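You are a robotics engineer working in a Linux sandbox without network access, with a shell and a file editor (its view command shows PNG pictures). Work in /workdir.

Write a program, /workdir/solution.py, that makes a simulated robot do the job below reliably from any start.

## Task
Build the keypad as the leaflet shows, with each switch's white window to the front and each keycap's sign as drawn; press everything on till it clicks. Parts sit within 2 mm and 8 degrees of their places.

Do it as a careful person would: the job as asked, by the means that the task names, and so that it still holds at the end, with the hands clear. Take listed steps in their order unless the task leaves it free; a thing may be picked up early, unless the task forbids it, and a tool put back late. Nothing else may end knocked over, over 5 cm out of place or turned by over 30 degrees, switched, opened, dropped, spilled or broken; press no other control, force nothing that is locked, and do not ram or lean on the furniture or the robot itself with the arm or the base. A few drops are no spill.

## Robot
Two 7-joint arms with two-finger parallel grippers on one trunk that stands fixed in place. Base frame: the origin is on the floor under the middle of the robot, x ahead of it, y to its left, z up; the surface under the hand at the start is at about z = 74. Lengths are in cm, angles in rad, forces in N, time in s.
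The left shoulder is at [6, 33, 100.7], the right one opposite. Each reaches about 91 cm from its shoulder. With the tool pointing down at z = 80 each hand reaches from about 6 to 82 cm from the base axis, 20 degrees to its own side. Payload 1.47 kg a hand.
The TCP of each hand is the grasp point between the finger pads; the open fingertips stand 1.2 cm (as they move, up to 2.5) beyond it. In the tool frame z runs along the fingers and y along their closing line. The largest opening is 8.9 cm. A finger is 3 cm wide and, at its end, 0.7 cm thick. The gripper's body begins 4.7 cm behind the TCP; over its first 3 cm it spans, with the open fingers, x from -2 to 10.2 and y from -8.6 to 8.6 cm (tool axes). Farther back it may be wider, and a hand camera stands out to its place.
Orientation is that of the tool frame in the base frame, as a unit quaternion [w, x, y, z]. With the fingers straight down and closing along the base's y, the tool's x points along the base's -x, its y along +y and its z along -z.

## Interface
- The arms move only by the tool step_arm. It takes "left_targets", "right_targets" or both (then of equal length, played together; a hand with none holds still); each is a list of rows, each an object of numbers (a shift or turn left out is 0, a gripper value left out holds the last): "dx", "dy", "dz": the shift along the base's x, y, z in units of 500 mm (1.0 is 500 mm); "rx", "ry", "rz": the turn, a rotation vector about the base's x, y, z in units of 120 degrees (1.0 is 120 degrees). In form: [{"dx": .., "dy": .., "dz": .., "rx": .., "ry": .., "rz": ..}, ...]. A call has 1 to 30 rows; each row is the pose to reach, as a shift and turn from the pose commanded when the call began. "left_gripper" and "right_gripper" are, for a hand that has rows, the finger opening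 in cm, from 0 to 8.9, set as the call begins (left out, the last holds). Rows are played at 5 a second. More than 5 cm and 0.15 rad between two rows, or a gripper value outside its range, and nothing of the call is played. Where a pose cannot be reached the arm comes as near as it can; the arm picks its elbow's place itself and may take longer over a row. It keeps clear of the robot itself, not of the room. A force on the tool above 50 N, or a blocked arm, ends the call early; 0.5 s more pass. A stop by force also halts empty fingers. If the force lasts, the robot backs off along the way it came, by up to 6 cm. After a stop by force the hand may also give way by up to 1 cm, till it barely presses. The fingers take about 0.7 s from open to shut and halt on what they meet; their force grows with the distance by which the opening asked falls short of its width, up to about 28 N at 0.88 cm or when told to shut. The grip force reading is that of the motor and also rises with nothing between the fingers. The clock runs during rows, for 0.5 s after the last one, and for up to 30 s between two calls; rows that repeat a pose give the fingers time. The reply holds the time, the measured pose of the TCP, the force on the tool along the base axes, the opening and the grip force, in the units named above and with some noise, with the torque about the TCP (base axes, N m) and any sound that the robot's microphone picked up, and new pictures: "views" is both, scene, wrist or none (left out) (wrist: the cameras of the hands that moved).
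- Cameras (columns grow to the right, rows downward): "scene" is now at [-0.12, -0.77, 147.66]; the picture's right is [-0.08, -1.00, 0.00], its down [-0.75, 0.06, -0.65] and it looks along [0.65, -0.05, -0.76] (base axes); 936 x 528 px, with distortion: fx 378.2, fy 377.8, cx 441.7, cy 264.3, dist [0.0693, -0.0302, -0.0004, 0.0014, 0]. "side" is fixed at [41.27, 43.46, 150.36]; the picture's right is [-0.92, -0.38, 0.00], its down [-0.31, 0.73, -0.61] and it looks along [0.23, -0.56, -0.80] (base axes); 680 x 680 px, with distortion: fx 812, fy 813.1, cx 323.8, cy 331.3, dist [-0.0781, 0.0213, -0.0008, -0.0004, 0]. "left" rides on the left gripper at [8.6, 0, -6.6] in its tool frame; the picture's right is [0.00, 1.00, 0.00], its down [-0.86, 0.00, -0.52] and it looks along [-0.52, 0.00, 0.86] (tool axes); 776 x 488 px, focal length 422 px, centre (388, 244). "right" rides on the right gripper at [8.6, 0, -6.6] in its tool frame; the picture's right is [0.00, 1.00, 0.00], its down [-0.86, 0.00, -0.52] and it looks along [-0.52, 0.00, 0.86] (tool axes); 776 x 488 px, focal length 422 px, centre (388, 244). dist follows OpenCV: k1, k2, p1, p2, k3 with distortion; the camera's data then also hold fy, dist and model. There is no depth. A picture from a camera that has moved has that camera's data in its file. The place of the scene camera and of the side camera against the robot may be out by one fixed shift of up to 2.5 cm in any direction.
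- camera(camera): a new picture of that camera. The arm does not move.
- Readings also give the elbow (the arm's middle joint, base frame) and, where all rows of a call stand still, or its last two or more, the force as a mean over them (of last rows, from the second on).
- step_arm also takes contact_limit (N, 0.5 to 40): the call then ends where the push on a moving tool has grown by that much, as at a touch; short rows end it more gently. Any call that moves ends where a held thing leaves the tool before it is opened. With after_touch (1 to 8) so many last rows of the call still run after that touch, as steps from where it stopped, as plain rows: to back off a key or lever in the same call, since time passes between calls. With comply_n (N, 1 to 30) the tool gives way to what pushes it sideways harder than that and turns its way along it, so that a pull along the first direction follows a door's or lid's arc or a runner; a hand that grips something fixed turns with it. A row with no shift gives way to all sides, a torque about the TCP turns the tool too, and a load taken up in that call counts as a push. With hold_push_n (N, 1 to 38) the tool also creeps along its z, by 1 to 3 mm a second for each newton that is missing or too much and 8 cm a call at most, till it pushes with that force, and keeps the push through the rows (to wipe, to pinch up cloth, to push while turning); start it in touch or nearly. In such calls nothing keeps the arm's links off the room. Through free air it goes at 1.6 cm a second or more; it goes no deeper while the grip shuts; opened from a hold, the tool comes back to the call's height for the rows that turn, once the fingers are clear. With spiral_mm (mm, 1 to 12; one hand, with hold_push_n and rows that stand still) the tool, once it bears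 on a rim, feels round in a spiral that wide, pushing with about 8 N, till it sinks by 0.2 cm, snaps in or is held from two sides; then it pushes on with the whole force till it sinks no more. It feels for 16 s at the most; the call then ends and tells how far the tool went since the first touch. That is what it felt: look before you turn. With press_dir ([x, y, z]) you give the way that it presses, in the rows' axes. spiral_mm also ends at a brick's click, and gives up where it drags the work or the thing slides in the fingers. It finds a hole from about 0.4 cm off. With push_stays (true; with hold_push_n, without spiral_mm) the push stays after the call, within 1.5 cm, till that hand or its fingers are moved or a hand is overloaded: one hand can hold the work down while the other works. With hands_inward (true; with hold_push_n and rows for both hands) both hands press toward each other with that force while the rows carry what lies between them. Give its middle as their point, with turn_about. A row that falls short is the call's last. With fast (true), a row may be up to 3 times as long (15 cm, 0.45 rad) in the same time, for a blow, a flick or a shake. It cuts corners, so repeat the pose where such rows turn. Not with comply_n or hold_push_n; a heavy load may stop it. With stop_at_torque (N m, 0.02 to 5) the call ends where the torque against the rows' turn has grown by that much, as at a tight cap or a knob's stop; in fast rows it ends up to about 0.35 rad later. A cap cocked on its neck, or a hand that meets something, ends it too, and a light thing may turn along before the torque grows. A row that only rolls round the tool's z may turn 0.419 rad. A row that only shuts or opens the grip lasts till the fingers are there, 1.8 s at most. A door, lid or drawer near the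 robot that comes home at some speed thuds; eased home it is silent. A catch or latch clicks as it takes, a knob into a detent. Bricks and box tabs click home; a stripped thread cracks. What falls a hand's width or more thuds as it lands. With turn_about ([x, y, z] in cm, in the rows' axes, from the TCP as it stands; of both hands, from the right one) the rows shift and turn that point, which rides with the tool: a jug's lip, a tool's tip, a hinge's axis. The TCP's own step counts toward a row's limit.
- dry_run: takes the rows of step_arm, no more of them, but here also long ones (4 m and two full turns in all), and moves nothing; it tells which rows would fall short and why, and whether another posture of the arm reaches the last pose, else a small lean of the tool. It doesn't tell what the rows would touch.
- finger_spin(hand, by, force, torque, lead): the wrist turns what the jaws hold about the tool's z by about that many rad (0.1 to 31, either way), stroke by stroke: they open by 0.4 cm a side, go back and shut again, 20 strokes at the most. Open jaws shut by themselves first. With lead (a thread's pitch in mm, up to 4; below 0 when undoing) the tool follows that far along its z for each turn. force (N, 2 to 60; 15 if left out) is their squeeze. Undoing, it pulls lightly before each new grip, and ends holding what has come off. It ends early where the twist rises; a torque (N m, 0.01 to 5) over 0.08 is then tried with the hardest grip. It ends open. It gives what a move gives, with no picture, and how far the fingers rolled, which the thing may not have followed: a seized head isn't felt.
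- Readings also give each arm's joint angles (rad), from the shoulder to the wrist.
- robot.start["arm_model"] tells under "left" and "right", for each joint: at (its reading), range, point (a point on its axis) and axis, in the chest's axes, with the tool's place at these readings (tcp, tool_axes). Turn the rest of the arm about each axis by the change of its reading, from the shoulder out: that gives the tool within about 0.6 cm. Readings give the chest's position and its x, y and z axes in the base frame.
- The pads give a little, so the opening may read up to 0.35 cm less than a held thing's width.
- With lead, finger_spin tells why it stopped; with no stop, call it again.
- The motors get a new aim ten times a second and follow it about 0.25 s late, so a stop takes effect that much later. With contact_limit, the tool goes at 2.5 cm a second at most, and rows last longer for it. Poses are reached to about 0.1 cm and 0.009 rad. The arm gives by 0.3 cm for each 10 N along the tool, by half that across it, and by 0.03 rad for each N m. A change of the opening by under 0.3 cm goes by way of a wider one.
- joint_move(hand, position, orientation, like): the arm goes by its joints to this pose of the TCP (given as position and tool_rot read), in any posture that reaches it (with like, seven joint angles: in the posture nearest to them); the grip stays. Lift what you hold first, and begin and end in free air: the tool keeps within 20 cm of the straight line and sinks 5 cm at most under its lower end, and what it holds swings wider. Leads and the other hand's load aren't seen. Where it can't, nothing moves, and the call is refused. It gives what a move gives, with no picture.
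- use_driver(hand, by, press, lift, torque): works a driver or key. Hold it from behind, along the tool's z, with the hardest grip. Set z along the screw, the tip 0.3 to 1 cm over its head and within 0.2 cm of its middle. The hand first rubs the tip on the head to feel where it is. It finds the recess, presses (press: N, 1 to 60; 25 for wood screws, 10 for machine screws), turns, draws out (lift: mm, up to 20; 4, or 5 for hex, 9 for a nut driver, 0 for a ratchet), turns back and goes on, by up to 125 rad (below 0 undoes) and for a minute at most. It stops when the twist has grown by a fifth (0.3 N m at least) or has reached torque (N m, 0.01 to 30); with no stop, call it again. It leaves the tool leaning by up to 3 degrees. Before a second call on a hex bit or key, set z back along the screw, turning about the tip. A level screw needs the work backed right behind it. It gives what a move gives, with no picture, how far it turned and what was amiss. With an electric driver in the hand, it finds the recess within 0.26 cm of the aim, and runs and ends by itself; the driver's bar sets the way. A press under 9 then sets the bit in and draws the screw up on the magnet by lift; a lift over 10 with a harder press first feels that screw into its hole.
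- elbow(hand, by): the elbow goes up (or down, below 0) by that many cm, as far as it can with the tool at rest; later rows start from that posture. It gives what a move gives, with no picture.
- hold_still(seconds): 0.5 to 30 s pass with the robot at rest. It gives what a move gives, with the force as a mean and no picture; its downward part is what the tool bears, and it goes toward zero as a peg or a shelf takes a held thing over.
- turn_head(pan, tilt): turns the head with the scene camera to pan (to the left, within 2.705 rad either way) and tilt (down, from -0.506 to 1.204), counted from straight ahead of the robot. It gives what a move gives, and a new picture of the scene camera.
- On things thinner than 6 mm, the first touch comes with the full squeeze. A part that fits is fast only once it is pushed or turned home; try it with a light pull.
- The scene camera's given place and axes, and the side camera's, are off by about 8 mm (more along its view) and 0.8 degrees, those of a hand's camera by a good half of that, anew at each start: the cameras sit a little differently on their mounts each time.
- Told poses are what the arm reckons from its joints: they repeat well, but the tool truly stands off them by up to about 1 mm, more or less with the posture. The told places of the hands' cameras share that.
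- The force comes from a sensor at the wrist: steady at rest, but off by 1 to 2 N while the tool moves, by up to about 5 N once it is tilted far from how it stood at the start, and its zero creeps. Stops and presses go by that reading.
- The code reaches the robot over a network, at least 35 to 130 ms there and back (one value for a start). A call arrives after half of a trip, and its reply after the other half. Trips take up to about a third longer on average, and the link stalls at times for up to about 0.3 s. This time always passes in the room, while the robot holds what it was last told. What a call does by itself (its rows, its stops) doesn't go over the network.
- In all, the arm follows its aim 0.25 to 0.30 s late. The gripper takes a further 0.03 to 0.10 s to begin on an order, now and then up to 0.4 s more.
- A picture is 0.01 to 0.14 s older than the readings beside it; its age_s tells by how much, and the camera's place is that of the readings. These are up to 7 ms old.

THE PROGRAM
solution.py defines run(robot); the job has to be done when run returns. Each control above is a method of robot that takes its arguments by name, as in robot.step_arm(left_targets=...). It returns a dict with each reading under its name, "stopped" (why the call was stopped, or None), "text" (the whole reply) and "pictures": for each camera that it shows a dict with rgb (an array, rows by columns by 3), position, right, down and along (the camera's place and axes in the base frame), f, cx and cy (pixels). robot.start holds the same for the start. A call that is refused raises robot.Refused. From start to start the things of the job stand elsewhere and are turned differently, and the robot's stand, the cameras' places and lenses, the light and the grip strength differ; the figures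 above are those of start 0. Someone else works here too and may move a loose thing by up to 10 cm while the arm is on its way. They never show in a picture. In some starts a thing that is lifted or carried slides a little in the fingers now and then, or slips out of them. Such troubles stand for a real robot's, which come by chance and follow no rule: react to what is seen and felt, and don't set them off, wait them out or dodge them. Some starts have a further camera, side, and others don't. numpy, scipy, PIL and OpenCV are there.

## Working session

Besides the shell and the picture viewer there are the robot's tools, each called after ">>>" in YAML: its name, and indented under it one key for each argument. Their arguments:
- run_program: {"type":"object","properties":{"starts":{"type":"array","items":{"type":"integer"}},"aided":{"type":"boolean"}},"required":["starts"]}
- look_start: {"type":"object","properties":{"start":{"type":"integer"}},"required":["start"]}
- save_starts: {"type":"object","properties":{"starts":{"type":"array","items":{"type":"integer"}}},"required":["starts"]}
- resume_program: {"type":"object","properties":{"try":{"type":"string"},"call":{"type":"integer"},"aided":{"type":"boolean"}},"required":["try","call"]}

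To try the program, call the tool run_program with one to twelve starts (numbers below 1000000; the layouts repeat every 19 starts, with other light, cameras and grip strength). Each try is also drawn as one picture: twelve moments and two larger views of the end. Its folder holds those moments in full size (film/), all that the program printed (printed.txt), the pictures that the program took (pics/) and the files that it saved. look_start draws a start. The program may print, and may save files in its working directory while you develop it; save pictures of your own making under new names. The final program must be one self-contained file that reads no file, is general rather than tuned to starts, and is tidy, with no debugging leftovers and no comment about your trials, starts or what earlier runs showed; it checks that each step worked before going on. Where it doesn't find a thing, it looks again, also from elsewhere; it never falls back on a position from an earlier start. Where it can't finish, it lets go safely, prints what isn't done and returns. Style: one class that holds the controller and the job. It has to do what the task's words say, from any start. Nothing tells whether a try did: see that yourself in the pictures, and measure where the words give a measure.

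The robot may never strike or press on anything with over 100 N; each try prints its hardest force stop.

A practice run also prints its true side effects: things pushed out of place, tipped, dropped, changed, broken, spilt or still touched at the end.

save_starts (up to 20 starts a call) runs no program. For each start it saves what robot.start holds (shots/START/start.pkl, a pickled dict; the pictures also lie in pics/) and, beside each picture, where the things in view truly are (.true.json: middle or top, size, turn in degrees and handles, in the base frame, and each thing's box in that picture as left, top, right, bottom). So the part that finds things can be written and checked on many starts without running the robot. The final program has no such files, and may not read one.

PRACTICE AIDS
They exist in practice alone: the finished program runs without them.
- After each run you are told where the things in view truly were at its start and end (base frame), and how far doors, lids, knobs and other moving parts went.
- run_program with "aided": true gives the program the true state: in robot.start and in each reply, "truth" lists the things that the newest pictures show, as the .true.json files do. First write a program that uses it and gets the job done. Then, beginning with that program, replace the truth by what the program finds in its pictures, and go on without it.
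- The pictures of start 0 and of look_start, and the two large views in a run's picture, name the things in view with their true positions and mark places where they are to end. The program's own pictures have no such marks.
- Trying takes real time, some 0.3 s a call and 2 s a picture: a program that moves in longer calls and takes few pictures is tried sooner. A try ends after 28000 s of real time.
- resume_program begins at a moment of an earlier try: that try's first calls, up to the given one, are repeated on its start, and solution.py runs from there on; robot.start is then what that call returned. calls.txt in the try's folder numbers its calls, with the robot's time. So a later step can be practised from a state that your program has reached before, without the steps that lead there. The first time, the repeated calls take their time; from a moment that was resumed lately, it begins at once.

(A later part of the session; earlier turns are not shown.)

```bash
cd /workdir && ls && wc -l src/*.py && cat go.sh build.sh strip.py ed.py && cat src/z_dev.py
```

```text
__pycache__
ba0.pkl
ba0.py
ba1.pkl
ba1.py
build.sh
cal17.pkl
cals.pkl
cases
dev.py
drops.pkl
ed.py
final.py
g_body.pkl
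go.sh
inhand.pkl
kin.py
lib.py
old
pics
replay.py
runs
shots
sol.py
solution.py
src
start0
strip.py
t1.py
t_body.py
t_cal.py
t_cand.py
t_cases.py
t_col.py
t_crop.py
t_crowd.py
t_drop.py
t_drop2.py
t_drop3.py
t_drop4.py
t_drop5.py
t_feat.py
t_find.py
t_hand.py
t_hand0.py
t_hit.py
t_hit2.py
t_hs.py
t_knob.py
t_knob2.py
t_lad.py
t_map.py
t_margin.py
t_mat.py
t_multi.py
t_own.py
t_parts.py
t_press.py
t_push.py
t_reach.py
t_refit.py
t_reg.py
t_route.py
t_scr.py
t_scr2.py
t_scr3.py
t_scr4.py
t_st.py
t_surv.py
t_tint.py
tools.py
v
vdev.py
x_drop.py
  139 src/a_geometry.py
  135 src/b_parts.py
  170 src/c_vision.py
  256 src/d_finding.py
  247 src/e_planning.py
  770 src/f_robot.py
  111 src/z_dev.py
 1828 total
#!/bin/sh
# go.sh [extra python line]: builds, installs as solution.py and archives under the next run number
cd /workdir && ./build.sh && cp sol.py solution.py && echo "$1" >> solution.py && python -c "import solution" && n=$(ls runs | cut -c1-3 | sort -n | tail -1) && n=$(printf %03d $(expr $n + 1)) && cp solution.py old/sol_$n.py && echo next run $n && date
#!/bin/sh
cd /workdir && cat src/[a-z]_*.py > sol.py
"""strip.py: builds the final solution.py from src/ without the development lines"""
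import glob,re
text=''.join(open(f).read() for f in sorted(glob.glob('/workdir/src/[a-y]_*.py')))
lines=[re.sub(r'#F ','',l) for l in text.split('\n') if not l.rstrip().endswith('#D')]
open('/workdir/final.py','w').write('\n'.join(lines))
print(len(lines),'lines; longest',max(map(len,lines)))
def sub(p,*pairs):
    p='/workdir/src/'+[f for f in __import__('os').listdir('/workdir/src') if f.startswith(p)][0]
    s=open(p).read()
    for a,b in zip(pairs[::2],pairs[1::2]):
        assert s.count(a)==1,(p,s.count(a),a); s=s.replace(a,b)
    open(p,'w').write(s)
def between(p,a,b,new):
    p='/workdir/src/'+[f for f in __import__('os').listdir('/workdir/src') if f.startswith(p)][0]
    s=open(p).read(); assert s.count(a)==1,(a,s.count(a)); i=s.index(a); k=s.index(b,i+1)
    open(p,'w').write(s[:i]+new+s[k:])


# ---------------------------------------------------------------- development only
import pickle as _pickle, time as _time, io as _io, gzip as _gzip
DEV = Record(calls=0, t=0.0, file="log.txt", resume=None, seats=None, save=True, drops=(), only=None, seat=0, flip=0)
_SHARED = {**{"kind%d" % k: kind for k, kind in enumerate(KINDS)}, "body": BODY, "tray": TRAY, "holder": HOLDER}


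def log(*items):
    def text(item):
        if isinstance(item, np.ndarray):
            return "[" + " ".join("%.3f" % x if abs(x) < 0.1 and k > 2 else "%.2f" % x for k, x in enumerate(item.ravel())) + "]"
        return "%.2f" % item if isinstance(item, (float, np.floating)) else str(item)
    with open(DEV.file, "a") as file:
        print("%4d %6.1f" % (DEV.calls, DEV.t), *map(text, items), file=file)


class _Saver(_pickle.Pickler):
    def persistent_id(self, thing):
        return next((name for name, other in _SHARED.items() if other is thing), None)


class _Loader(_pickle.Unpickler):
    def persistent_load(self, name):
        return _SHARED[name]


def checkpoint(job):
    done = DEV.seat = next(k for k, seat in enumerate(job.seats) if not seat.done and not hasattr(seat, "met"))
    job.seats[done].met = True
    log("==== seat", done, "cpu", _time.process_time())
    if DEV.save:
        with _gzip.open("state%02d.pkl" % done, "wb", 1) as file:
            state = {k: v for k, v in job.state.items() if k != "pictures"}
            _Saver(file).dump((DEV.calls, {**vars(job), "robot": None, "state": state}))
    if DEV.seats is not None and done >= DEV.seats:
        raise SystemError("stop")


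class Recorder:
    def __init__(self, robot):
        self.robot, self.start, self.Refused = robot, robot.start, robot.Refused
        self.keep("start", {}, robot.start)

    def keep(self, control, arguments, reply):
        light = {**reply, "pictures": {name: {k: v for k, v in picture.items() if k != "rgb"}
                                       for name, picture in (reply.get("pictures") or {}).items()}}
        with open("rec.pkl", "ab") as file:
            _pickle.dump((DEV.calls, control, arguments, light), file)

    def __getattr__(self, control):
        def call(**arguments):
            DEV.calls += 1
            reply = getattr(self.robot, control)(**arguments)
            DEV.t = reply.get("t", DEV.t)
            self.keep(control, arguments, reply)
            for text in reply["text"].splitlines() if control != "camera" or "heard" in reply["text"] else ():
                if not text.startswith(("t:", "left_", "right_", "chest", "head pan", "left joints", "right joints")):
                    log("      NOTE", text[:170])
            return reply
        return call


_play, _rng = KeypadBuilder.play, np.random.default_rng()


def _dropping(self, hand, poses, opening=None, **options):
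    if hand.held and DEV.seat in DEV.drops and len(poses) > 3 and length(origin(poses[-1]) - origin(poses[0])) > 4:
        DEV.drops = [k for k in DEV.drops if k != DEV.seat]
        cut = int(_rng.integers(1, len(poses)))
        _play(self, hand, poses[:cut])
        if hand.held.part.kind is KNOBS and DEV.flip:
            tool = shift(2.5 * Z) @ self.tool(hand)
            inward = unit((SHOULDER * [1, hand.side, 1] - origin(tool)) * [1, 1, 0])
            poses, cut = [nudged(tool, np.r_[0, 0, 0, np.cross(inward, Z) * -DEV.flip * DEG])], 0
            self.go(hand, tool, 1.0)
            self.go(hand, poses[0], 1.0)
        log("FORCED DROP", hand.held.part.kind.name, origin(self.tool(hand) @ hand.held.pose))
        held, hand.held = hand.held, None
        _play(self, hand, poses[cut:cut + 1], self.width(hand) + 1.2)
        hand.held = held
        return _play(self, hand, [self.tool(hand)] * 2, 0)
    return _play(self, hand, poses, opening, **options)


KeypadBuilder.play = _dropping


def restored(robot, path):
    job = KeypadBuilder.__new__(KeypadBuilder)
    with _gzip.open(path) as file:
        DEV.calls, job.__dict__ = _Loader(file).load()
    job.robot, job.state = robot, {**job.state, **robot.start}
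    for seat in job.seats:
        vars(seat).setdefault('askew', False)
    return job


def run(robot):
    robot = Recorder(robot)
    if robot.start["t"] > 0:
        job, DEV.drops, DEV.seats = restored(robot, DEV.resume), (), DEV.until
    else:
        job = KeypadBuilder(robot)
    for k, seat in enumerate(job.seats):
        seat.done = seat.done or DEV.only is not None and k not in DEV.only
    try:
        job.build()
    except SystemError:
        pass
    log("==== end", sum(seat.done for seat in job.seats), "cpu", _time.process_time())
```

```bash
cd /workdir && cat src/f_robot.py | sed -n 1,420p
```

```text
# ---------------------------------------------------------------- the robot

EASY_POSTURE = [0.58, 0.4, -0.3, 1.36, 0.19, 1.64, -2.87]
OPEN = 8.9
TOLERANCE = [0.2, 0.2, 8 * DEG]
TIME_LIMIT = 6000

# How well a part's pose is known: roughly, from one clear view of it upright, from three sides.
GUESSED, SEEN, EXAMINED = range(3)


class KeypadBuilder:
    """Finds the kit, then fills the body's seats in the leaflet's order.

    A step that does not work out raises RuntimeError.  The robot then frees its hands, looks
    again and plans anew.
    """

    def __init__(self, robot):
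        self.robot, self.state, self.snaps = robot, robot.start, 0
        self.hands = [Record(name=name, side=side, held=None, parked=False, mount=np.zeros(6), gain=1)
                      for name, side in (("left", 1), ("right", -1))]
        for hand in self.hands:
            hand.camera = inverse(self.tool(hand)) @ self.camera_pose(robot.start["pictures"][hand.name])
        self.ground = np.full(MAP_SIZE, TABLE, "f4")
        self.obstacles = np.zeros(MAP_SIZE, "f4")
        self.body = self.tray = None
        self.fixtures, self.parts, self.failed_tools, self.blanks = [], [], [], []
        order = [(SWITCHES, place) for place in HOLES] + [(SCREENS, SCREEN_PLACE)]
        order += [(CAPS[k], HOLES[k]) for k in (3, 2, 1, 0, 7, 6, 5, 4)] + [(KNOBS, place) for place in SHAFTS]
        self.seats = [Record(kind=kind, own=shift([*place, kind.seat_height]), done=False, askew=False)
                      for kind, place in order]

    # ------------------------------------------------------------ moving

    def call(self, control, **arguments):
        """Uses a control, and keeps count of the parts that snapped in and did not pop out again."""
        try:
            reply = getattr(self.robot, control)(**arguments)
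        except self.robot.Refused as refusal:
            raise RuntimeError(f"{control} was refused: {refusal}") from refusal
        self.state = {**self.state, **reply}
        heard = " ".join(line for line in reply["text"].splitlines() if line.startswith("heard"))
        self.snaps += heard.count("snap") - heard.count("pop")

    def tool(self, hand):
        w, *vector = self.state[hand.name + "_tool_rot"]
        return shift(self.state[hand.name + "_position"]) @ turn(Rotation.from_quat([*vector, w]).as_rotvec())

    def force(self, hand):
        return np.array(self.state[hand.name + "_force"])

    def width(self, hand):
        return self.state[hand.name + "_gripper_width"]

    def play(self, hand, poses, opening=None, **options):
        """Moves through the poses; returns whether the hand got through them without a stop."""
        if opening is not None:
            options[hand.name + "_gripper"] = float(opening)
        for k in range(0, len(poses), 22):
            start = self.tool(hand)
            steps = [difference(start, pose) / np.repeat([50, 120 * DEG], 3) for pose in poses[k:k + 22]]
            rows = [dict(zip(("dx", "dy", "dz", "rx", "ry", "rz"), step.tolist())) for step in steps]
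            self.call("step_arm", **{hand.name + "_targets": rows}, **options)
            if hand.held and self.width(hand) < hand.held.grip.width - 0.5:
                self.forget(hand.held.part)
                hand.held = None
                raise RuntimeError("the part slipped out of the fingers")
            if self.state["stopped"] or "out of reach" in self.state["text"]:
                return False
        return True

    def go(self, hand, goal, stride, **options):
        return self.play(hand, route(hand.side, [self.tool(hand), goal], stride), **options)

    def set_fingers(self, hand, opening):
        self.play(hand, [self.tool(hand)], opening)

    def travel(self, hand, goal, opening=None):
        """Goes to a pose; an arm that has wound itself up on the way is unwound and tries again."""
        hand.parked = False
        for last_try in (False, True):
            arrived = self.play(hand, self.way(hand, goal, opening) + [goal], opening)
            if arrived and length(difference(self.tool(hand), goal) * np.repeat([1, 10], 3)) < 0.8:
                return
            if last_try or self.state["stopped"]:
                raise RuntimeError(f"the {hand.name} hand did not get where it was sent")
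            tool, home = self.tool(hand), np.array([50, 16 * hand.side, TABLE + 26])
            for at in ([*origin(tool)[:2], home[2]], home):
                self.go(hand, placed(self.tool(hand), np.array(at)), 3.0)
            self.unwind(hand, shift(home) @ attitude(0.6 * hand.side, 0))

    def way(self, hand, goal, opening):
        """The tool poses of the way to a goal that needs the least lift over the room."""
        start, width = self.tool(hand), self.width(hand)
        points = hand_points(*sorted([width, opening or width]))
        if hand.held:
            points = np.vstack([points, moved(hand.held.pose, hand.held.part.kind.shape.points)])
        heights, ways = widened(self.heights(hand.held and hand.held.part), 0.6), []
        stride = 3.0 if hand.held else 4.5
        aside = (origin(start) + origin(goal)) / 2 - 9 * X
        for detour, vias in ((0, []), (2, [placed(start, origin(goal))]), (2, [placed(goal, origin(start))]),
                             (4, [placed(start, aside), placed(goal, aside)])):
            path = np.array([start, *route(hand.side, [start, *vias, goal], 1.0)])
            level = max((path[:, 2, 3] - clearance(heights, path, points)).max() + 0.9, path[:, 2, 3].min())
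            corners = [shift(max(level - pose[2, 3], 0) * Z) @ pose for pose in (start, *vias, goal)]
            path = route(hand.side, [start, *corners, goal], stride)
            ways.append((level + detour + 50 * max(0.3 - posture(hand.side, np.array(path))[0].min(), 0), path))
        return min(ways, key=first)[1]

    def park(self, hand):
        if not hand.parked:
            self.travel(hand, shift([42, 33 * hand.side, TABLE + 29]) @ attitude(0.6 * hand.side, 0))
            hand.parked = True

    def make_room_for(self, hand):
        self.park(self.hands[hand.side > 0])

    def unwind(self, hand, pose):
        """Goes to a high pose by the joints, so that elbow and wrist are in an easy posture."""
        *vector, w = Rotation.from_matrix(pose[:3, :3]).as_quat().tolist()
        self.call("joint_move", hand=hand.name, position=origin(pose).tolist(), orientation=[w, *vector],
                  like=EASY_POSTURE)

    # ------------------------------------------------------------ seeing

    @staticmethod
    def camera_pose(picture):
        axes = np.column_stack([picture[name] for name in ("right", "down", "along")])
        return shift(picture["position"]) @ turn(Rotation.from_matrix(axes).as_rotvec())

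    def look(self, hand):
        self.call("camera", camera=hand.name)
        picture = self.state["pictures"][hand.name]
        told = self.camera_pose(picture)
        view = Record(hand=hand, raw=picture["rgb"], f=picture["f"], told=told, width=self.width(hand),
                      centre=np.array([picture["cx"], picture["cy"]]) - 0.5, tool=told @ inverse(hand.camera))
        return self.corrected(view)

    @staticmethod
    def corrected(view):
        """The view with its camera's mounting error and colour cast taken out."""
        view.pose, view.rgb = view.told @ nudged(SAME, view.hand.mount), view.raw.astype("f4") * view.hand.gain
        view.hidden = cover(view, [(shape, view.tool @ pose) for pose in finger_poses(view.width)
                                   for shape in (FINGER, KNUCKLE)])
        return view

    def look_at(self, hand, target, distance, winding, pitch=10 * DEG):
        """Looks at a point from a free pose near that distance, winding of the wrist and pitch."""
        bearing = posture(hand.side, shift(target) @ attitude(0, 0))[2] - np.pi
        options = grid(np.arange(-6, 7) * 0.25, np.arange(-30, 21, 10) * DEG, [1, 1.2, 1.5])
        tools = []
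        for aside, lean, scale in options:
            tool = attitude(bearing + hand.side * (winding + aside), lean)
            tools.append(shift(target - moved(tool @ hand.camera, distance * scale * Z)) @ tool)
        tools = np.array(tools)
        cost = strain(hand.side, tools) + abs(options - [0, pitch, 1]) @ [1, 1.5, 2]
        cost[clearance(widened(self.heights(), 1.5), tools, hand_points(0, OPEN)) < 4] = np.inf
        if not np.isfinite(cost.min()):
            raise RuntimeError("there is no free place to look from")
        self.travel(hand, tools[np.argmin(cost)], None if hand.held else OPEN)
        return self.look(hand)

    def things(self, parts):
        """The posed models of the fixtures and these parts."""
        return ([(fixture.shape, fixture.pose) for fixture in self.fixtures]
                + [(part.kind.shape, part.pose) for part in parts])

    def heights(self, without=None):
        others = [part for part in self.parts if part is not without]
        return stamped(np.maximum(self.ground, self.obstacles), self.things(others))

    def floor(self):
        """The heights of everything that a part may lie on."""
        return stamped(self.ground, self.things([]))

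    def lying_parts(self):
        return [part for part in self.parts if not any(hand.held and hand.held.part is part for hand in self.hands)]

    def riders(self, fixture):
        """The parts that sit on a fixture."""
        half = fixture.shape.points.max(0)[:2]
        return [part for part in self.lying_parts()
                if (abs(origin(inverse(fixture.pose) @ part.pose)[:2]) < half).all()]

    def follow(self, fixture, view, radius=0):
        """Measures a fixture's pose anew, if need be searching that far round; its parts go with it."""
        riders = self.riders(fixture)
        things = [(fixture.shape, SAME)] + [(part.kind.shape, inverse(fixture.pose) @ part.pose) for part in riders]
        sigmas = [0.5, 0.5, 0.1, 0.002, 0.002, 0.05]
        pose, share = fit([view], things, fixture.pose, sigmas, (16, 6, 3, 2))
        if share < 0.55 and radius:
            seeds = [nudged(fixture.pose, np.r_[0, 0, 0, angle * Z]) for angle in np.arange(-9, 10) * 5 * DEG]
            pose = recognise([view], things, seeds, area(radius, 0.22), sigmas)[1]
            pose, share = fit([view], things, pose, sigmas)
        log("   follow", "body" if fixture is self.body else "tray", difference(fixture.pose, pose), share)  #D
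        if share < 0.45:
            return False
        pose = levelled(pose)
        for part in riders:
            part.pose = pose @ inverse(fixture.pose) @ part.pose
        fixture.pose = pose
        return True

    def survey(self):
        """Finds the body, calibrates the hand cameras on it, and maps the bench."""
        for ahead in (48, 40, 56):
            views = [view for hand in self.hands for view in self.sweep(hand, ahead)]
            for hand, own in zip(self.hands, (views[:2], views[4:6])):
                hand.mount, hand.gain = np.zeros(6), white_balance(np.vstack([view.raw for view in own]))
                hand.mount = mount_from_fingers(self.corrected(own[0]))
            downward = [self.corrected(view) for view in views[:2] + views[4:6]]
            score, body = self.find_fixture(BODY, downward, [ahead + 12, 0, TABLE + MAT_HEIGHT + BODY_HEIGHT])
            log("body", score, difference(SAME, body))  #D
            if score > 0.55:
                break
        else:
            raise RuntimeError("the keypad's body is not to be seen")
        self.body, measured = Record(shape=BODY, pose=body), []
        self.fixtures = [self.body]
        for hand in self.hands:
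            self.make_room_for(hand)
            own = [view for view in downward if view.hand is hand]
            own += [self.look_at(hand, origin(body), 21, winding) for winding in (0.5, 2.0)]
            hand.mount, pose, shares = calibrate(own, hand.mount, body)
            log("calibrated", hand.name, hand.mount, difference(SAME, pose), shares)  #D
            measured.append(difference(SAME, pose) * [1, 1, 1, 0, 0, 1])
            views += own[2:]
        self.body.pose = nudged(SAME, np.mean(measured, axis=0))
        self.map_bench([self.corrected(view) for view in views])

    def map_bench(self, views):
        """Finds the mat, the tray, the screen's holder, the parts and what is in the way."""
        downward, mat = views[:2] + views[4:6], self.body.pose[2, 3] - BODY_HEIGHT
        self.ground = stamped(np.full(MAP_SIZE, mat - MAT_HEIGHT, "f4"), [find_mat(downward, self.body.pose)])
        self.fixtures = [self.body]
        for shape, height in ((TRAY, TRAY_HEIGHT), (HOLDER, 0.95)):
            score, pose = self.find_fixture(shape, downward, [*origin(self.body.pose)[:2], mat + height])
            log("fixture", score, difference(SAME, pose))  #D
            if score > 0.55:
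                self.fixtures.append(Record(shape=shape, pose=pose))
        self.tray = next((fixture for fixture in self.fixtures if fixture.shape is TRAY), None)
        self.map_obstacles(views[:8])
        self.notice(downward, thorough=False)
        self.notice(views, thorough=True)
        self.map_obstacles(views[:8])

    def map_obstacles(self, views):
        """Maps from stereo pairs whatever is not part of the kit."""
        views = [masked(view, self.things(self.parts)) for view in views]
        self.obstacles = obstacle_map(np.vstack(list(map(stereo, views[::2], views[1::2]))), self.floor())

    def sweep(self, hand, ahead):
        """Two stereo pairs from high up: one looking down, one looking ahead."""
        views = []
        for aside, pitch in ((12, 12), (19, 12), (17, -22), (11, -22)):
            tool = attitude(0.1 * hand.side, pitch * DEG)
            tool = shift([ahead, aside * hand.side, TABLE + 36] - origin(tool @ hand.camera)) @ tool
            if views:
                self.travel(hand, tool, OPEN)
            else:
                self.unwind(hand, tool)
                self.play(hand, [tool], OPEN)
            views.append(self.look(hand))
        return views

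    @staticmethod
    def find_fixture(shape, views, near):
        seeds, best = turned_about([SAME], near, 48), (0.0, SAME)
        for view in views:
            if best[0] < 0.8:
                found = recognise([view], [(shape, SAME)], seeds, area(30, 0.2), [0.5, 0.5, 0.3, 0.003, 0.003, 0.1])
                best = max(best, found, key=first)
        return best[0], levelled(best[1])

    def notice(self, views, thorough):
        """Searches the views for the parts that are not known yet; the surest finds come first."""
        for kinds in (KINDS[:-1], [KNOBS]):
            found = []
            for view, least in [*product(views, [0.8]), (None, 0.33 if thorough else 0.6)]:
                for kind in filter(self.missing, kinds if view else ()):
                    found += self.candidates(view, kind, thorough or kind is SCREENS)
                for score, part in sorted(found, key=first, reverse=True):
                    if score > least and self.missing(part.kind) and self.is_vacant(middle_of(part)):
                        log("   noticed", part.kind.name, score, part.trust, difference(SAME, part.pose))  #D
                        self.parts.append(part)
                        patch = widened(stamped(0 * self.ground, [(part.kind.shape, part.pose)]), 1.3)
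                        self.obstacles[self.obstacles < patch + 1.5] = 0

    def candidates(self, view, kind, thorough):
        """What in a view may be a missing part, with its score; what was a blank before counts less."""
        floor, support, room = self.floor(), stamped(self.ground, self.things(self.lying_parts())), self.heights()
        levels = np.arange(support.max(), support.min() - 0.1, -0.1)
        view = masked(view, [(part.kind.shape, part.pose) for part in self.lying_parts()
                             if part.kind is kind or not part.seated])
        top = overhead(view, np.array([*view.pose[:2, 3] + 10 * view.pose[:2, 2], levels[-1] + 1.7]), 42, 5)
        count = self.missing(kind) + 3
        spots = blobs(top, kind.colour, 1.5 if kind is SWITCHES else 3, count)
        if kind is KNOBS:
            spots = np.vstack([discs(top, 5.5, count + 3), spots])
        elif kind is SWITCHES and thorough:
            spots = np.vstack([spots, blobs(top, np.array(BLACK), 3, count)])
        for spot in spots:
            ray = np.array([on_level(top, spot, level + 0.9) for level in levels]) - 0.9 * Z
            at = ray[np.argmax(ray[:, 2] - 0.1 <= support[cells(ray)])]
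            at[2] = support[cells(at)]
            sight = np.linspace(at + 4 * Z, origin(view.pose), 60)
            reach = length([at[0], abs(at[1])] - SHOULDER[:2])
            if reach < 84 and (sight[:, 2] > room[cells(sight)]).all():
                doubt = 0.1 * (not in_view(view, at + Z, int(12 * kind.shape.radius)))
                doubt += 0.2 * sum(other is kind and length(blank - at) < 2 for other, blank in self.blanks)
                score, pose = identify([view], kind, turned_about([SAME], at, 1 if kind is KNOBS else 24), kind.sliding)
                plain = score - doubt > 0.68 and at[2] == floor[cells(at)] and kind is not SCREENS
                if thorough and score < 0.78:
                    other = identify([view], kind, turned_about(kind.likely, at, 18), TUMBLING)
                    if other[0] > score + 0.03:
                        score, pose, plain = *other, False
                yield score - doubt, Record(kind=kind, pose=pose, seated=False, trust=SEEN if plain else GUESSED)

    @staticmethod
    def loose(kind, parts):
        return [part for part in parts if part.kind is kind and not part.seated]

    def forget(self, part):
        self.parts = [other for other in self.parts if other is not part]

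    def missing(self, kind):
        return kind.count - sum(part.kind is kind for part in self.parts)

    def is_vacant(self, points):
        return np.all([length(middle_of(part) - points) > 0.9 for part in self.lying_parts()], axis=0)

    def overlook(self, target, *stance):
        """Looks at a place with the nearer hand and follows the fixtures that it sees."""
        hand = next((hand for hand in self.hands if hand.held), self.hands[int(target[1] < 0)])
        self.make_room_for(hand)
        view = self.look_at(hand, target, *stance)
        if hand.held:
            view = masked(view, [(hand.held.part.kind.shape, view.tool @ hand.held.pose)])
        for fixture in self.fixtures:
            if in_view(view, origin(fixture.pose)):
                self.follow(fixture, view, 13)
        return view

    def review(self, target, distance, winding):
        """Looks at a place, and brings all that is known about it up to date."""
        view = self.overlook(target, distance, winding)
        for part in self.lying_parts():
            if not part.seated and part.trust != GUESSED and in_view(view, origin(part.pose)):
                if not self.confirm(part, view, 0.5):
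                    log("   gone", part.kind.name, origin(part.pose))  #D
                    self.forget(part)
        self.notice([view], thorough=True)

    @staticmethod
    def confirm(part, view, least):
        """Whether the view shows a part near its known place with that score; corrects its pose."""
        seeds = [part.pose]
        if part.trust == SEEN and part.kind is not KNOBS:
            seeds += turned_about([SAME], origin(part.pose))
        score, pose = identify([view], part.kind, seeds, part.kind.sliding)
        if least > 0.5: log("   seen", score, difference(part.pose, pose))  #D
        found = score > least - 0.14 * (part.kind is KNOBS)
        if found:
            part.pose = pose
        return found

    def examine(self, part):
        """Looks at a part from three sides to learn how it lies; forgets it if it is not there."""
        at, views = middle_of(part), []
        for winding in np.array([0.5, 2.3, 4.1]) + 0.6 * (len(self.blanks) % 3):
            with suppress(RuntimeError):
                views.append(self.overlook(at, 17, winding, 0))
        self.forget(part)
        room, spots = self.heights(), at + area(1.8, lifts=np.arange(-2, 2.6, 0.15))
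        highest = widened(room, 1.2) + 0.4 + 0.6 * part.kind.shape.radius
        spots = spots[(spots[:, 2] > room[cells(spots)]) & (spots[:, 2] < highest[cells(spots)]) & self.is_vacant(spots)]
        if views and len(spots):
            score, part.pose = identify(views, part.kind, turned_about(part.kind.any_way, at, 16), TUMBLING, spots - at, 12)
            log("   examined", part.kind.name, score, len(views), middle_of(part), "was", at, "tilt", tilt(part.pose) / DEG)  #D
            if score > 0.48 and self.is_vacant(middle_of(part)):
                part.trust = EXAMINED
                self.parts.append(part)
                return
        self.blanks.append((part.kind, at))

    def examine_guesses(self, kind):
        for part in self.loose(kind, self.lying_parts()):
            if part.trust == GUESSED:
                self.examine(part)

    def search_for(self, kind):
        """Looks over the bench from several sides until all parts of a kind are known."""
        places = [(0, 0), (-3, -14), (-3, 14), (-14, 0), (10, 0), (8, -22), (8, 22), (-14, -22), (-14, 22)]
        self.examine_guesses(kind)
        for winding, place in product((0.6, 2.0), places):
            if self.missing(kind):
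                with suppress(RuntimeError):
                    self.review(origin(self.body.pose) + [*place, -BODY_HEIGHT], 27, winding)
                self.examine_guesses(kind)

    # ------------------------------------------------------------ planning

    def next_parts(self, kind):
        """The parts of a kind to choose from; one that lies on the body has to go first."""
        parts = self.loose(kind, self.riders(self.body)) or self.loose(kind, self.parts)
        if not parts:
            raise RuntimeError(f"no {kind.name} is to be seen")
        return parts

    def plan(self, seat):
        """The next leg toward filling a seat, if there is one: part, hand, grasp and where to put it."""
        kind, parts = seat.kind, self.next_parts(seat.kind)
        own_costs = np.concatenate([one.costs for one in kind.grips])
        tools = np.vstack([one.tools for one in kind.grips])
        grips = [one for one in kind.grips for _ in one.costs]

        def judged(places, without):
```

```bash
cd /workdir && cat src/f_robot.py | sed -n 420,780p
```

```text
        def judged(places, without):
            heights = self.heights(without)
            heights = widened(heights, 0.1), widened(heights, 0.3)
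            for place in places:
                place.costs = grasp_costs(kind.grips, place.pose, heights, steepest) + self.bad_experience(place.pose, tools)
            return places

        alone, most_tilt = parts[0] if len(parts) == 1 else None, max(tilt(part.pose) for part in parts) + 0.35
        for steepest, bound in ((32 * DEG, 3.5), (71 * DEG, np.inf)):
            sources = [source for part in parts for source in judged(
                [Record(part=part, turn=spin, pose=part.pose @ spin) for spin in kind.turns], part)]
            goals = judged([self.place_on(self.body, seat.own @ spin) for spin in kind.turns], alone)
            stops = judged(self.resting_places(kind, alone, most_tilt), alone) if bound == np.inf else []
            cost, source, arm, grasp, end = first_leg(own_costs, sources, goals, stops)
            if cost < bound:
                log("plan", kind.name, self.hands[arm].name, "cost", cost, "from", origin(source.pose), tilt(source.pose) / DEG,  #D
                    "to", origin(end.pose), tilt(end.pose) / DEG, "leans",  #D
                    *[tilt(p.pose @ tools[grasp] @ turn(np.pi * X)) / DEG for p in (source, end)], "own", own_costs[grasp])  #D
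                return Record(part=source.part, hand=self.hands[arm], grip=grips[grasp], grasp=source.turn @ tools[grasp],
                              end=self.place_on(end.base, end.own @ inverse(source.turn)))
        return None

    def bad_experience(self, pose, grasps):
        """A cost for each arm on the grasps that lead to tool poses like those that did not work."""
        costs = np.zeros((2, len(grasps)))
        for hand, failed in self.failed_tools:
            apart = length((grasps - inverse(pose) @ failed)[:, :3].reshape(-1, 12) * ([3, 3, 3, 0.7] * 3))
            costs[int(hand.side < 0)] += 2 * np.exp(-apart ** 2)
        return costs

    @staticmethod
    def place_on(base, own):
        return Record(base=base, own=own, pose=base.pose @ own if base else own)

    def free_spot(self, without):
        """The roomiest place on the mat that both hands reach."""
        mat = np.median(self.ground[self.ground > self.ground.min()])
        uneven = abs(self.heights(without) - mat) > 0.05
        room = ndimage.distance_transform_edt(~uneven[::3, ::3]) * 3 * CELL
        spots = MAP_CORNER + grid(*map(np.arange, room.shape)) * 3 * CELL
        reach = np.maximum(*[length(spots - SHOULDER[:2] * [1, side]) for side in (1, -1)])
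        return np.r_[spots[np.argmin(np.maximum(reach - 66, 0) - 3 * np.minimum(room.ravel(), 4.5) + 0.01 * reach)], mat]

    def resting_places(self, kind, without, most_tilt):
        """Where a part can be put down between two grasps: on the free mat, or in the tray."""
        poses = [pose for pose in kind.rests if tilt(pose) < most_tilt]
        places = [self.place_on(None, pose) for pose in turned_about(poses, self.free_spot(without), 8)]
        heights = widened(self.heights(without), 0.9)
        for pocket in POCKETS if kind is SWITCHES and self.tray else ():
            if heights[cells(moved(self.tray.pose, [*pocket, 0]))] < self.tray.pose[2, 3] + 0.1:
                places += [self.place_on(self.tray, own) for own in turned_about([SAME], [*pocket, 0], 4)]
        return places

    # ------------------------------------------------------------ handling

    def settle_at(self, hand, goal):
        """Feels its way down to a pose and makes up for what the arm fell short by."""
        self.go(hand, goal, 0.5, contact_limit=4)
        for _ in range(2):
            off = difference(self.tool(hand), goal)
            log("      settle", -off)  #D
            if self.state["stopped"] or abs(off[:3]).max() < 0.08:
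                break
            self.play(hand, [nudged(self.tool(hand), 0.7 * off)], contact_limit=4)
        return self.tool(hand)[2, 3] < goal[2, 3] + 0.18

    def take(self, leg):
        """Picks up the leg's part; returns False if it lies otherwise than planned."""
        hand, part = leg.hand, leg.part
        self.make_room_for(hand)
        self.travel(hand, raised(part.pose @ leg.grasp, 3.0), leg.grip.opening)
        view, planned = self.look(hand), part.pose
        if self.tray and any(rider is part for rider in self.riders(self.tray)):
            self.follow(self.tray, view)
        if not self.confirm(part, view, 0.6) and part.trust != EXAMINED:
            part.trust = GUESSED
            return False
        change = difference(planned, part.pose)
        if length(change[:3]) > 0.35 or length(change[3:]) > 7 * DEG:
            return False
        tool = part.pose @ leg.grasp
        self.go(hand, raised(tool, 1.6), 1.5)
        if not self.settle_at(hand, tool):
            raise RuntimeError(f"a finger met something beside the {part.kind.name}")
        held = inverse(self.tool(hand)) @ part.pose
        self.set_fingers(hand, 0)
        log("   gripped", self.width(hand), self.force(hand), difference(tool, self.tool(hand)))  #D
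        if not leg.grip.width - 0.2 < self.width(hand) < leg.grip.widest + 0.1:
            self.set_fingers(hand, leg.grip.opening)
            raise RuntimeError(f"the fingers did not close properly on the {part.kind.name}")
        held[1, 3] = inverse(leg.grasp)[1, 3]
        hand.held = Record(part=part, pose=held, grip=leg.grip)
        self.go(hand, shift(2.4 * Z) @ self.tool(hand), 0.8)
        return True

    def measure_hold(self, hand, view):
        """Finds how the part sits in the fingers, where it may have swung or slid."""
        held, best = hand.held, (0.0, SAME)
        for swing, slide in product((0, -0.3, 0.3, -0.6, 0.6), (0, 0.35)):
            if best[0] < 0.55:
                guess = view.tool @ nudged(held.pose, np.array([0, 0, slide, 0, swing, 0]))
                pose, share = fit([view], [(held.part.kind.shape, SAME)], guess,
                                  [0.12, 0.05, 0.12, 0.06, 0.08, 0.02], (20, 8, 3, 3, 2), view.tool)
                best = max(best, (share - 0.08 * bool(swing or slide), inverse(view.tool) @ pose), key=first)
        log("   in hand", best[0], difference(held.pose, best[1]), "w", self.width(hand))  #D
        if best[0] > 0.4:
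            held.pose = best[1]
        return best[0] > 0.4

    def aim(self, hand, place):
        """Hovers over a place and measures the held part against it; returns the tool's goal."""
        held, kind = hand.held, hand.held.part.kind
        hover = shift((kind.entry + 0.9) * Z)
        goal = self.place_on(place.base, place.own).pose @ inverse(held.pose)
        for _ in range(4):
            if length(difference(self.tool(hand), hover @ goal)[:3]) > 1.5:
                self.travel(hand, hover @ goal)
            else:
                self.go(hand, hover @ goal, 0.8)
            view = self.look(hand)
            if not self.measure_hold(hand, view) and place.base:
                raise RuntimeError(f"the {kind.name} does not sit in the fingers as it should")
            if place.base and not self.follow(place.base, masked(view, [(kind.shape, view.tool @ held.pose)]), 1.5):
                raise RuntimeError(f"the place for the {kind.name} is not where it was")
            goal = self.place_on(place.base, place.own).pose @ inverse(held.pose)
            room = clearance(self.heights(held.part), goal[None], held.grip.points)[0]
            if place.base and (room < -0.2 or posture(hand.side, hover @ goal)[0] < 0.2):
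                raise RuntimeError(f"the {kind.name} cannot be put in with this hold")
            off = difference(hover @ goal, view.tool)
            if length(off[:2]) < 0.35 and length(off[3:]) < 3 * DEG:
                break
        return goal

    def press(self, hand, goal, entry, push):
        """Lowers the tool toward its goal till a part snaps or it pushes that hard, then eases off.

        In touch it gives way sideways and makes up for the arm's bending outward.  Returns how
        far above the goal the tool got.
        """
        rest, snaps, bent = self.force(hand), self.snaps, np.zeros(3)
        self.go(hand, shift((entry + 0.4) * Z) @ goal, 0.5)
        for _ in range(30):
            tool, force = self.tool(hand), self.force(hand) - rest
            above = tool[2, 3] - goal[2, 3]
            log("      press", difference(goal, tool), force, "CLICK" * (self.snaps > snaps))  #D
            if self.snaps > snaps or force[2] > push or above < -0.8:
                break
            if length(force) < 1.2:
                self.play(hand, [nudged(tool, 0.4 * difference(tool, shift((above - 0.6) * Z) @ goal))])
            else:
                inward = unit(SHOULDER[:2] * [1, hand.side] - tool[:2, 3]) * 0.08 * (force[2] > 1.5)
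                step = np.r_[0.05 * force[:2] + inward, -0.25]
                self.play(hand, [shift(step) @ tool])
                bent += step + origin(tool) - origin(self.tool(hand))
        self.play(hand, [shift(-bent) @ self.tool(hand)])
        log("      eased", difference(goal, self.tool(hand)), self.force(hand) - rest, bent)  #D
        return above

    def put(self, hand, place):
        """Lowers the held part into its place and lets go.

        A part that stays on the rim, or does not snap into the body, is lifted and tried again
        a little to each side.
        """
        held, entry, latches = hand.held, hand.held.part.kind.entry, place.base is self.body
        for tries, aside in enumerate([0 * X, X, -X, Y, -Y, 0 * X, X + Y, -X - Y, X - Y, Y - X]):
            goal, snaps = shift(0.12 * aside) @ self.aim(hand, place), self.snaps
            sunk = self.press(hand, goal, entry, 7 if latches else 2) < entry - 0.17
            if self.snaps > snaps or not place.base or sunk and (tries > 4 or not latches):
                break
            self.go(hand, shift((entry + 0.9) * Z) @ goal, 0.5)
        else:
            raise RuntimeError(f"the {held.part.kind.name} would not go in")
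        held.part.pose, hand.held = self.place_on(place.base, place.own).pose, None
        held.part.trust = SEEN if place.base else GUESSED
        self.set_fingers(hand, held.grip.opening - 0.1)
        log("      let go", difference(goal, self.tool(hand)), self.force(hand), self.width(hand))  #D
        self.go(hand, raised(self.tool(hand), 3.0), 1.0)

    def set_down(self, hand, anywhere):
        """Puts the held part in the best place that its present grasp allows."""
        held, kind = hand.held, hand.held.part.kind
        places = [place for place in self.resting_places(kind, held.part, np.pi) if not (anywhere and place.base)]
        poses = np.array([place.pose for place in places])
        tools = poses @ inverse(held.pose)
        cost = strain(hand.side, tools) + 3 * (1 + tools[:, 2, 2]) - poses[:, 2, 2]
        cost += 10 * np.maximum(-clearance(widened(self.heights(held.part), 0.1), tools, held.grip.points), 0)
        self.put(hand, places[np.argmin(cost)])

    def free_hands(self):
        for hand, anywhere in product(self.hands, (False, True)):
            if hand.held:
                with suppress(RuntimeError):
                    self.set_down(hand, anywhere)

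    def thumb(self, part, push):
        """Presses on the top of a part with the shut fingertips."""
        tools = fingertip_poses(origin(part.pose) + part.kind.shape.points[:, 2].max() * Z)
        room = clearance(widened(self.heights(part), 0.1), tools, hand_points(0, 0))
        costs = np.array([strain(hand.side, tools) + hand.parked + 4 * (1 + tools[:, 2, 2])
                          + 8 * np.maximum(0.25 - room, 0) for hand in self.hands])
        arm, best = np.unravel_index(np.argmin(costs), costs.shape)
        hand, hover = self.hands[arm], shift(2.5 * Z) @ tools[best]
        self.make_room_for(hand)
        self.travel(hand, hover, 0)
        was = origin(part.pose)
        self.follow(self.body, self.look(hand))
        self.press(hand, shift(origin(part.pose) - was) @ tools[best], part.kind.entry, push)
        self.go(hand, hover, 1.0)

    def shove(self, part):
        """Pushes a part that no grasp suits to a roomier place with the shut fingertips."""
        push = best_push(moved(part.pose, part.kind.shape.points),
                         widened(self.heights(part), 0.1), widened(self.heights(), 0.1))
        if not push:
            raise RuntimeError(f"no hand can get at the {part.kind.name}")
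        hand, start, stroke = self.hands[push[0]], *push[1:]
        log("shove", hand.name, part.kind.name, origin(part.pose), stroke, start[:3, 2], origin(start))  #D
        self.make_room_for(hand)
        self.travel(hand, raised(start, 2.5), 0)
        self.settle_at(hand, start)
        self.go(hand, shift(stroke) @ self.tool(hand), 0.5, contact_limit=4)
        self.go(hand, shift(-0.3 * unit(stroke) + 3 * Z) @ self.tool(hand), 1.0)
        self.forget(part)
        self.review(origin(part.pose) + 0.6 * stroke, 22, 0.6)

    # ------------------------------------------------------------ the job

    def misfit(self, seat, pose):
        """How far a pose is from a seat: sideways, upward and in its turn."""
        off = difference(self.body.pose @ seat.own, pose)
        return np.array([length(off[:2]), off[2], tilt(pose) if seat.kind is KNOBS else length(off[3:])])

    def shows(self, view, seat, limits):
        """Whether the view shows the right part in a seat, within these limits of misfit."""
        pose, share = fit([view], [(seat.kind.shape, SAME)], self.body.pose @ seat.own,
                          [0.05, 0.05, 0.4, 0.05, 0.05, 0.1], (10, 5, 3, 2))
        log("   seat shows", seat.kind.name, share, self.misfit(seat, pose))  #D
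        return share > 0.4 and (self.misfit(seat, pose) < limits).all()

    def secure(self, seat, part):
        """Sees to it that the part standing in a seat has snapped in, and none beside it has popped."""
        seated = sorted((other for other in self.parts if other.seated),
                        key=lambda other: length(origin(other.pose) - origin(part.pose)))
        for target, push in [(part, 12), (part, 20), *product(seated[:3], [12]), (part, 28), (None, 0)]:
            if self.snaps > len(seated):
                break
            limits = [0.25, seat.kind.entry + 0.15, 10 * DEG] if target else TOLERANCE
            if not self.shows(self.overlook(origin(part.pose), 19, 0.6), seat, limits):
                part.trust, seat.askew = GUESSED, True
                return
            if target:
                self.thumb(target, push)
        self.snaps = len(seated) + 1
        part.pose, part.seated, seat.done = self.body.pose @ seat.own, True, True

    def fill(self, seat):
        """Makes one move toward filling a seat."""
        self.free_hands()
        self.examine_guesses(seat.kind)
        if not self.loose(seat.kind, self.parts):
            self.search_for(seat.kind)
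        if seat.askew or not self.standing_in(seat):
            seat.askew = False
            self.bring(seat)
        for part in self.standing_in(seat):
            self.secure(seat, part)

    def standing_in(self, seat):
        return [part for part in self.loose(seat.kind, self.lying_parts()) if part.trust != GUESSED
                and (self.misfit(seat, part.pose) < [0.25, seat.kind.entry + 0.15, 10 * DEG]).all()]

    def bring(self, seat):
        """Carries a part to a seat or to a stop on the way; one that cannot be gripped is pushed."""
        leg = self.plan(seat)
        if not leg:
            part = self.next_parts(seat.kind)[0]
            (self.shove if part.trust == EXAMINED else self.examine)(part)
            return
        try:
            if self.take(leg):
                self.put(leg.hand, leg.end)
        except RuntimeError as trouble:
            print(f"{trouble}; looking again")
            log("TROUBLE", trouble)  #D
            leg.part.trust = GUESSED
            self.back_off(leg.hand)
            self.search_for(seat.kind)

    def back_off(self, hand):
        """Leaves a pose that gave trouble, so that later plans shun it, and looks at the place."""
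        tool = self.tool(hand)
        self.failed_tools.append((hand, tool))
        self.go(hand, raised(tool, 2.5), 1.0)
        self.review(np.r_[moved(tool, 2.4 * Z)[:2], TABLE + 1.5], 24, 0.6 + 0.7 * ((len(self.failed_tools) - 1) % 3))

    def start_over(self, kind):
        """Forgets the loose parts of a kind and maps the bench anew."""
        self.free_hands()
        for part in self.loose(kind, self.lying_parts()):
            self.forget(part)
        self.blanks = []
        self.overlook(origin(self.body.pose), 27, 0.6)
        for hand in self.hands:
            self.park(hand)
        self.map_bench([view for hand in self.hands for view in self.sweep(hand, self.body.pose[0, 3] - 15)])

    def finish(self, seat):
        """Keeps at a seat till it is filled or the attempts are used up."""
        attempts = 0
        while not seat.done and attempts < 32 and self.state["t"] < TIME_LIMIT:
            attempts += 1
            try:
                if attempts % 8 == 0:
                    self.start_over(seat.kind)
                self.fill(seat)
            except RuntimeError as trouble:
                print(f"{trouble}; mapping the bench again")
                log("BIG TROUBLE", trouble)  #D
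                attempts |= 7

    def assemble(self):
        if not self.body:  #D
            self.survey()  #D
        #F self.survey()
        for seat in self.seats:
            if seat.done:  #D
                continue  #D
            checkpoint(self)  #D
            self.finish(seat)
            if not seat.done:
                raise RuntimeError(f"the {seat.kind.name} could not be fitted")
        view = self.overlook(origin(self.body.pose), 21, 0.6)
        for seat in self.seats[len(HOLES):]:
            seat.done = self.shows(view, seat, TOLERANCE)

    def build(self):
        try:
            self.assemble()
        except RuntimeError as trouble:
            print(trouble)
        self.free_hands()
        for hand in self.hands:
            with suppress(RuntimeError):
                self.park(hand)
        left = [seat.kind.name for seat in self.seats if not seat.done]
        print("Not in place: " + ", ".join(left) if left else "The keypad is built.")


def run(robot):
    KeypadBuilder(robot).build()
```

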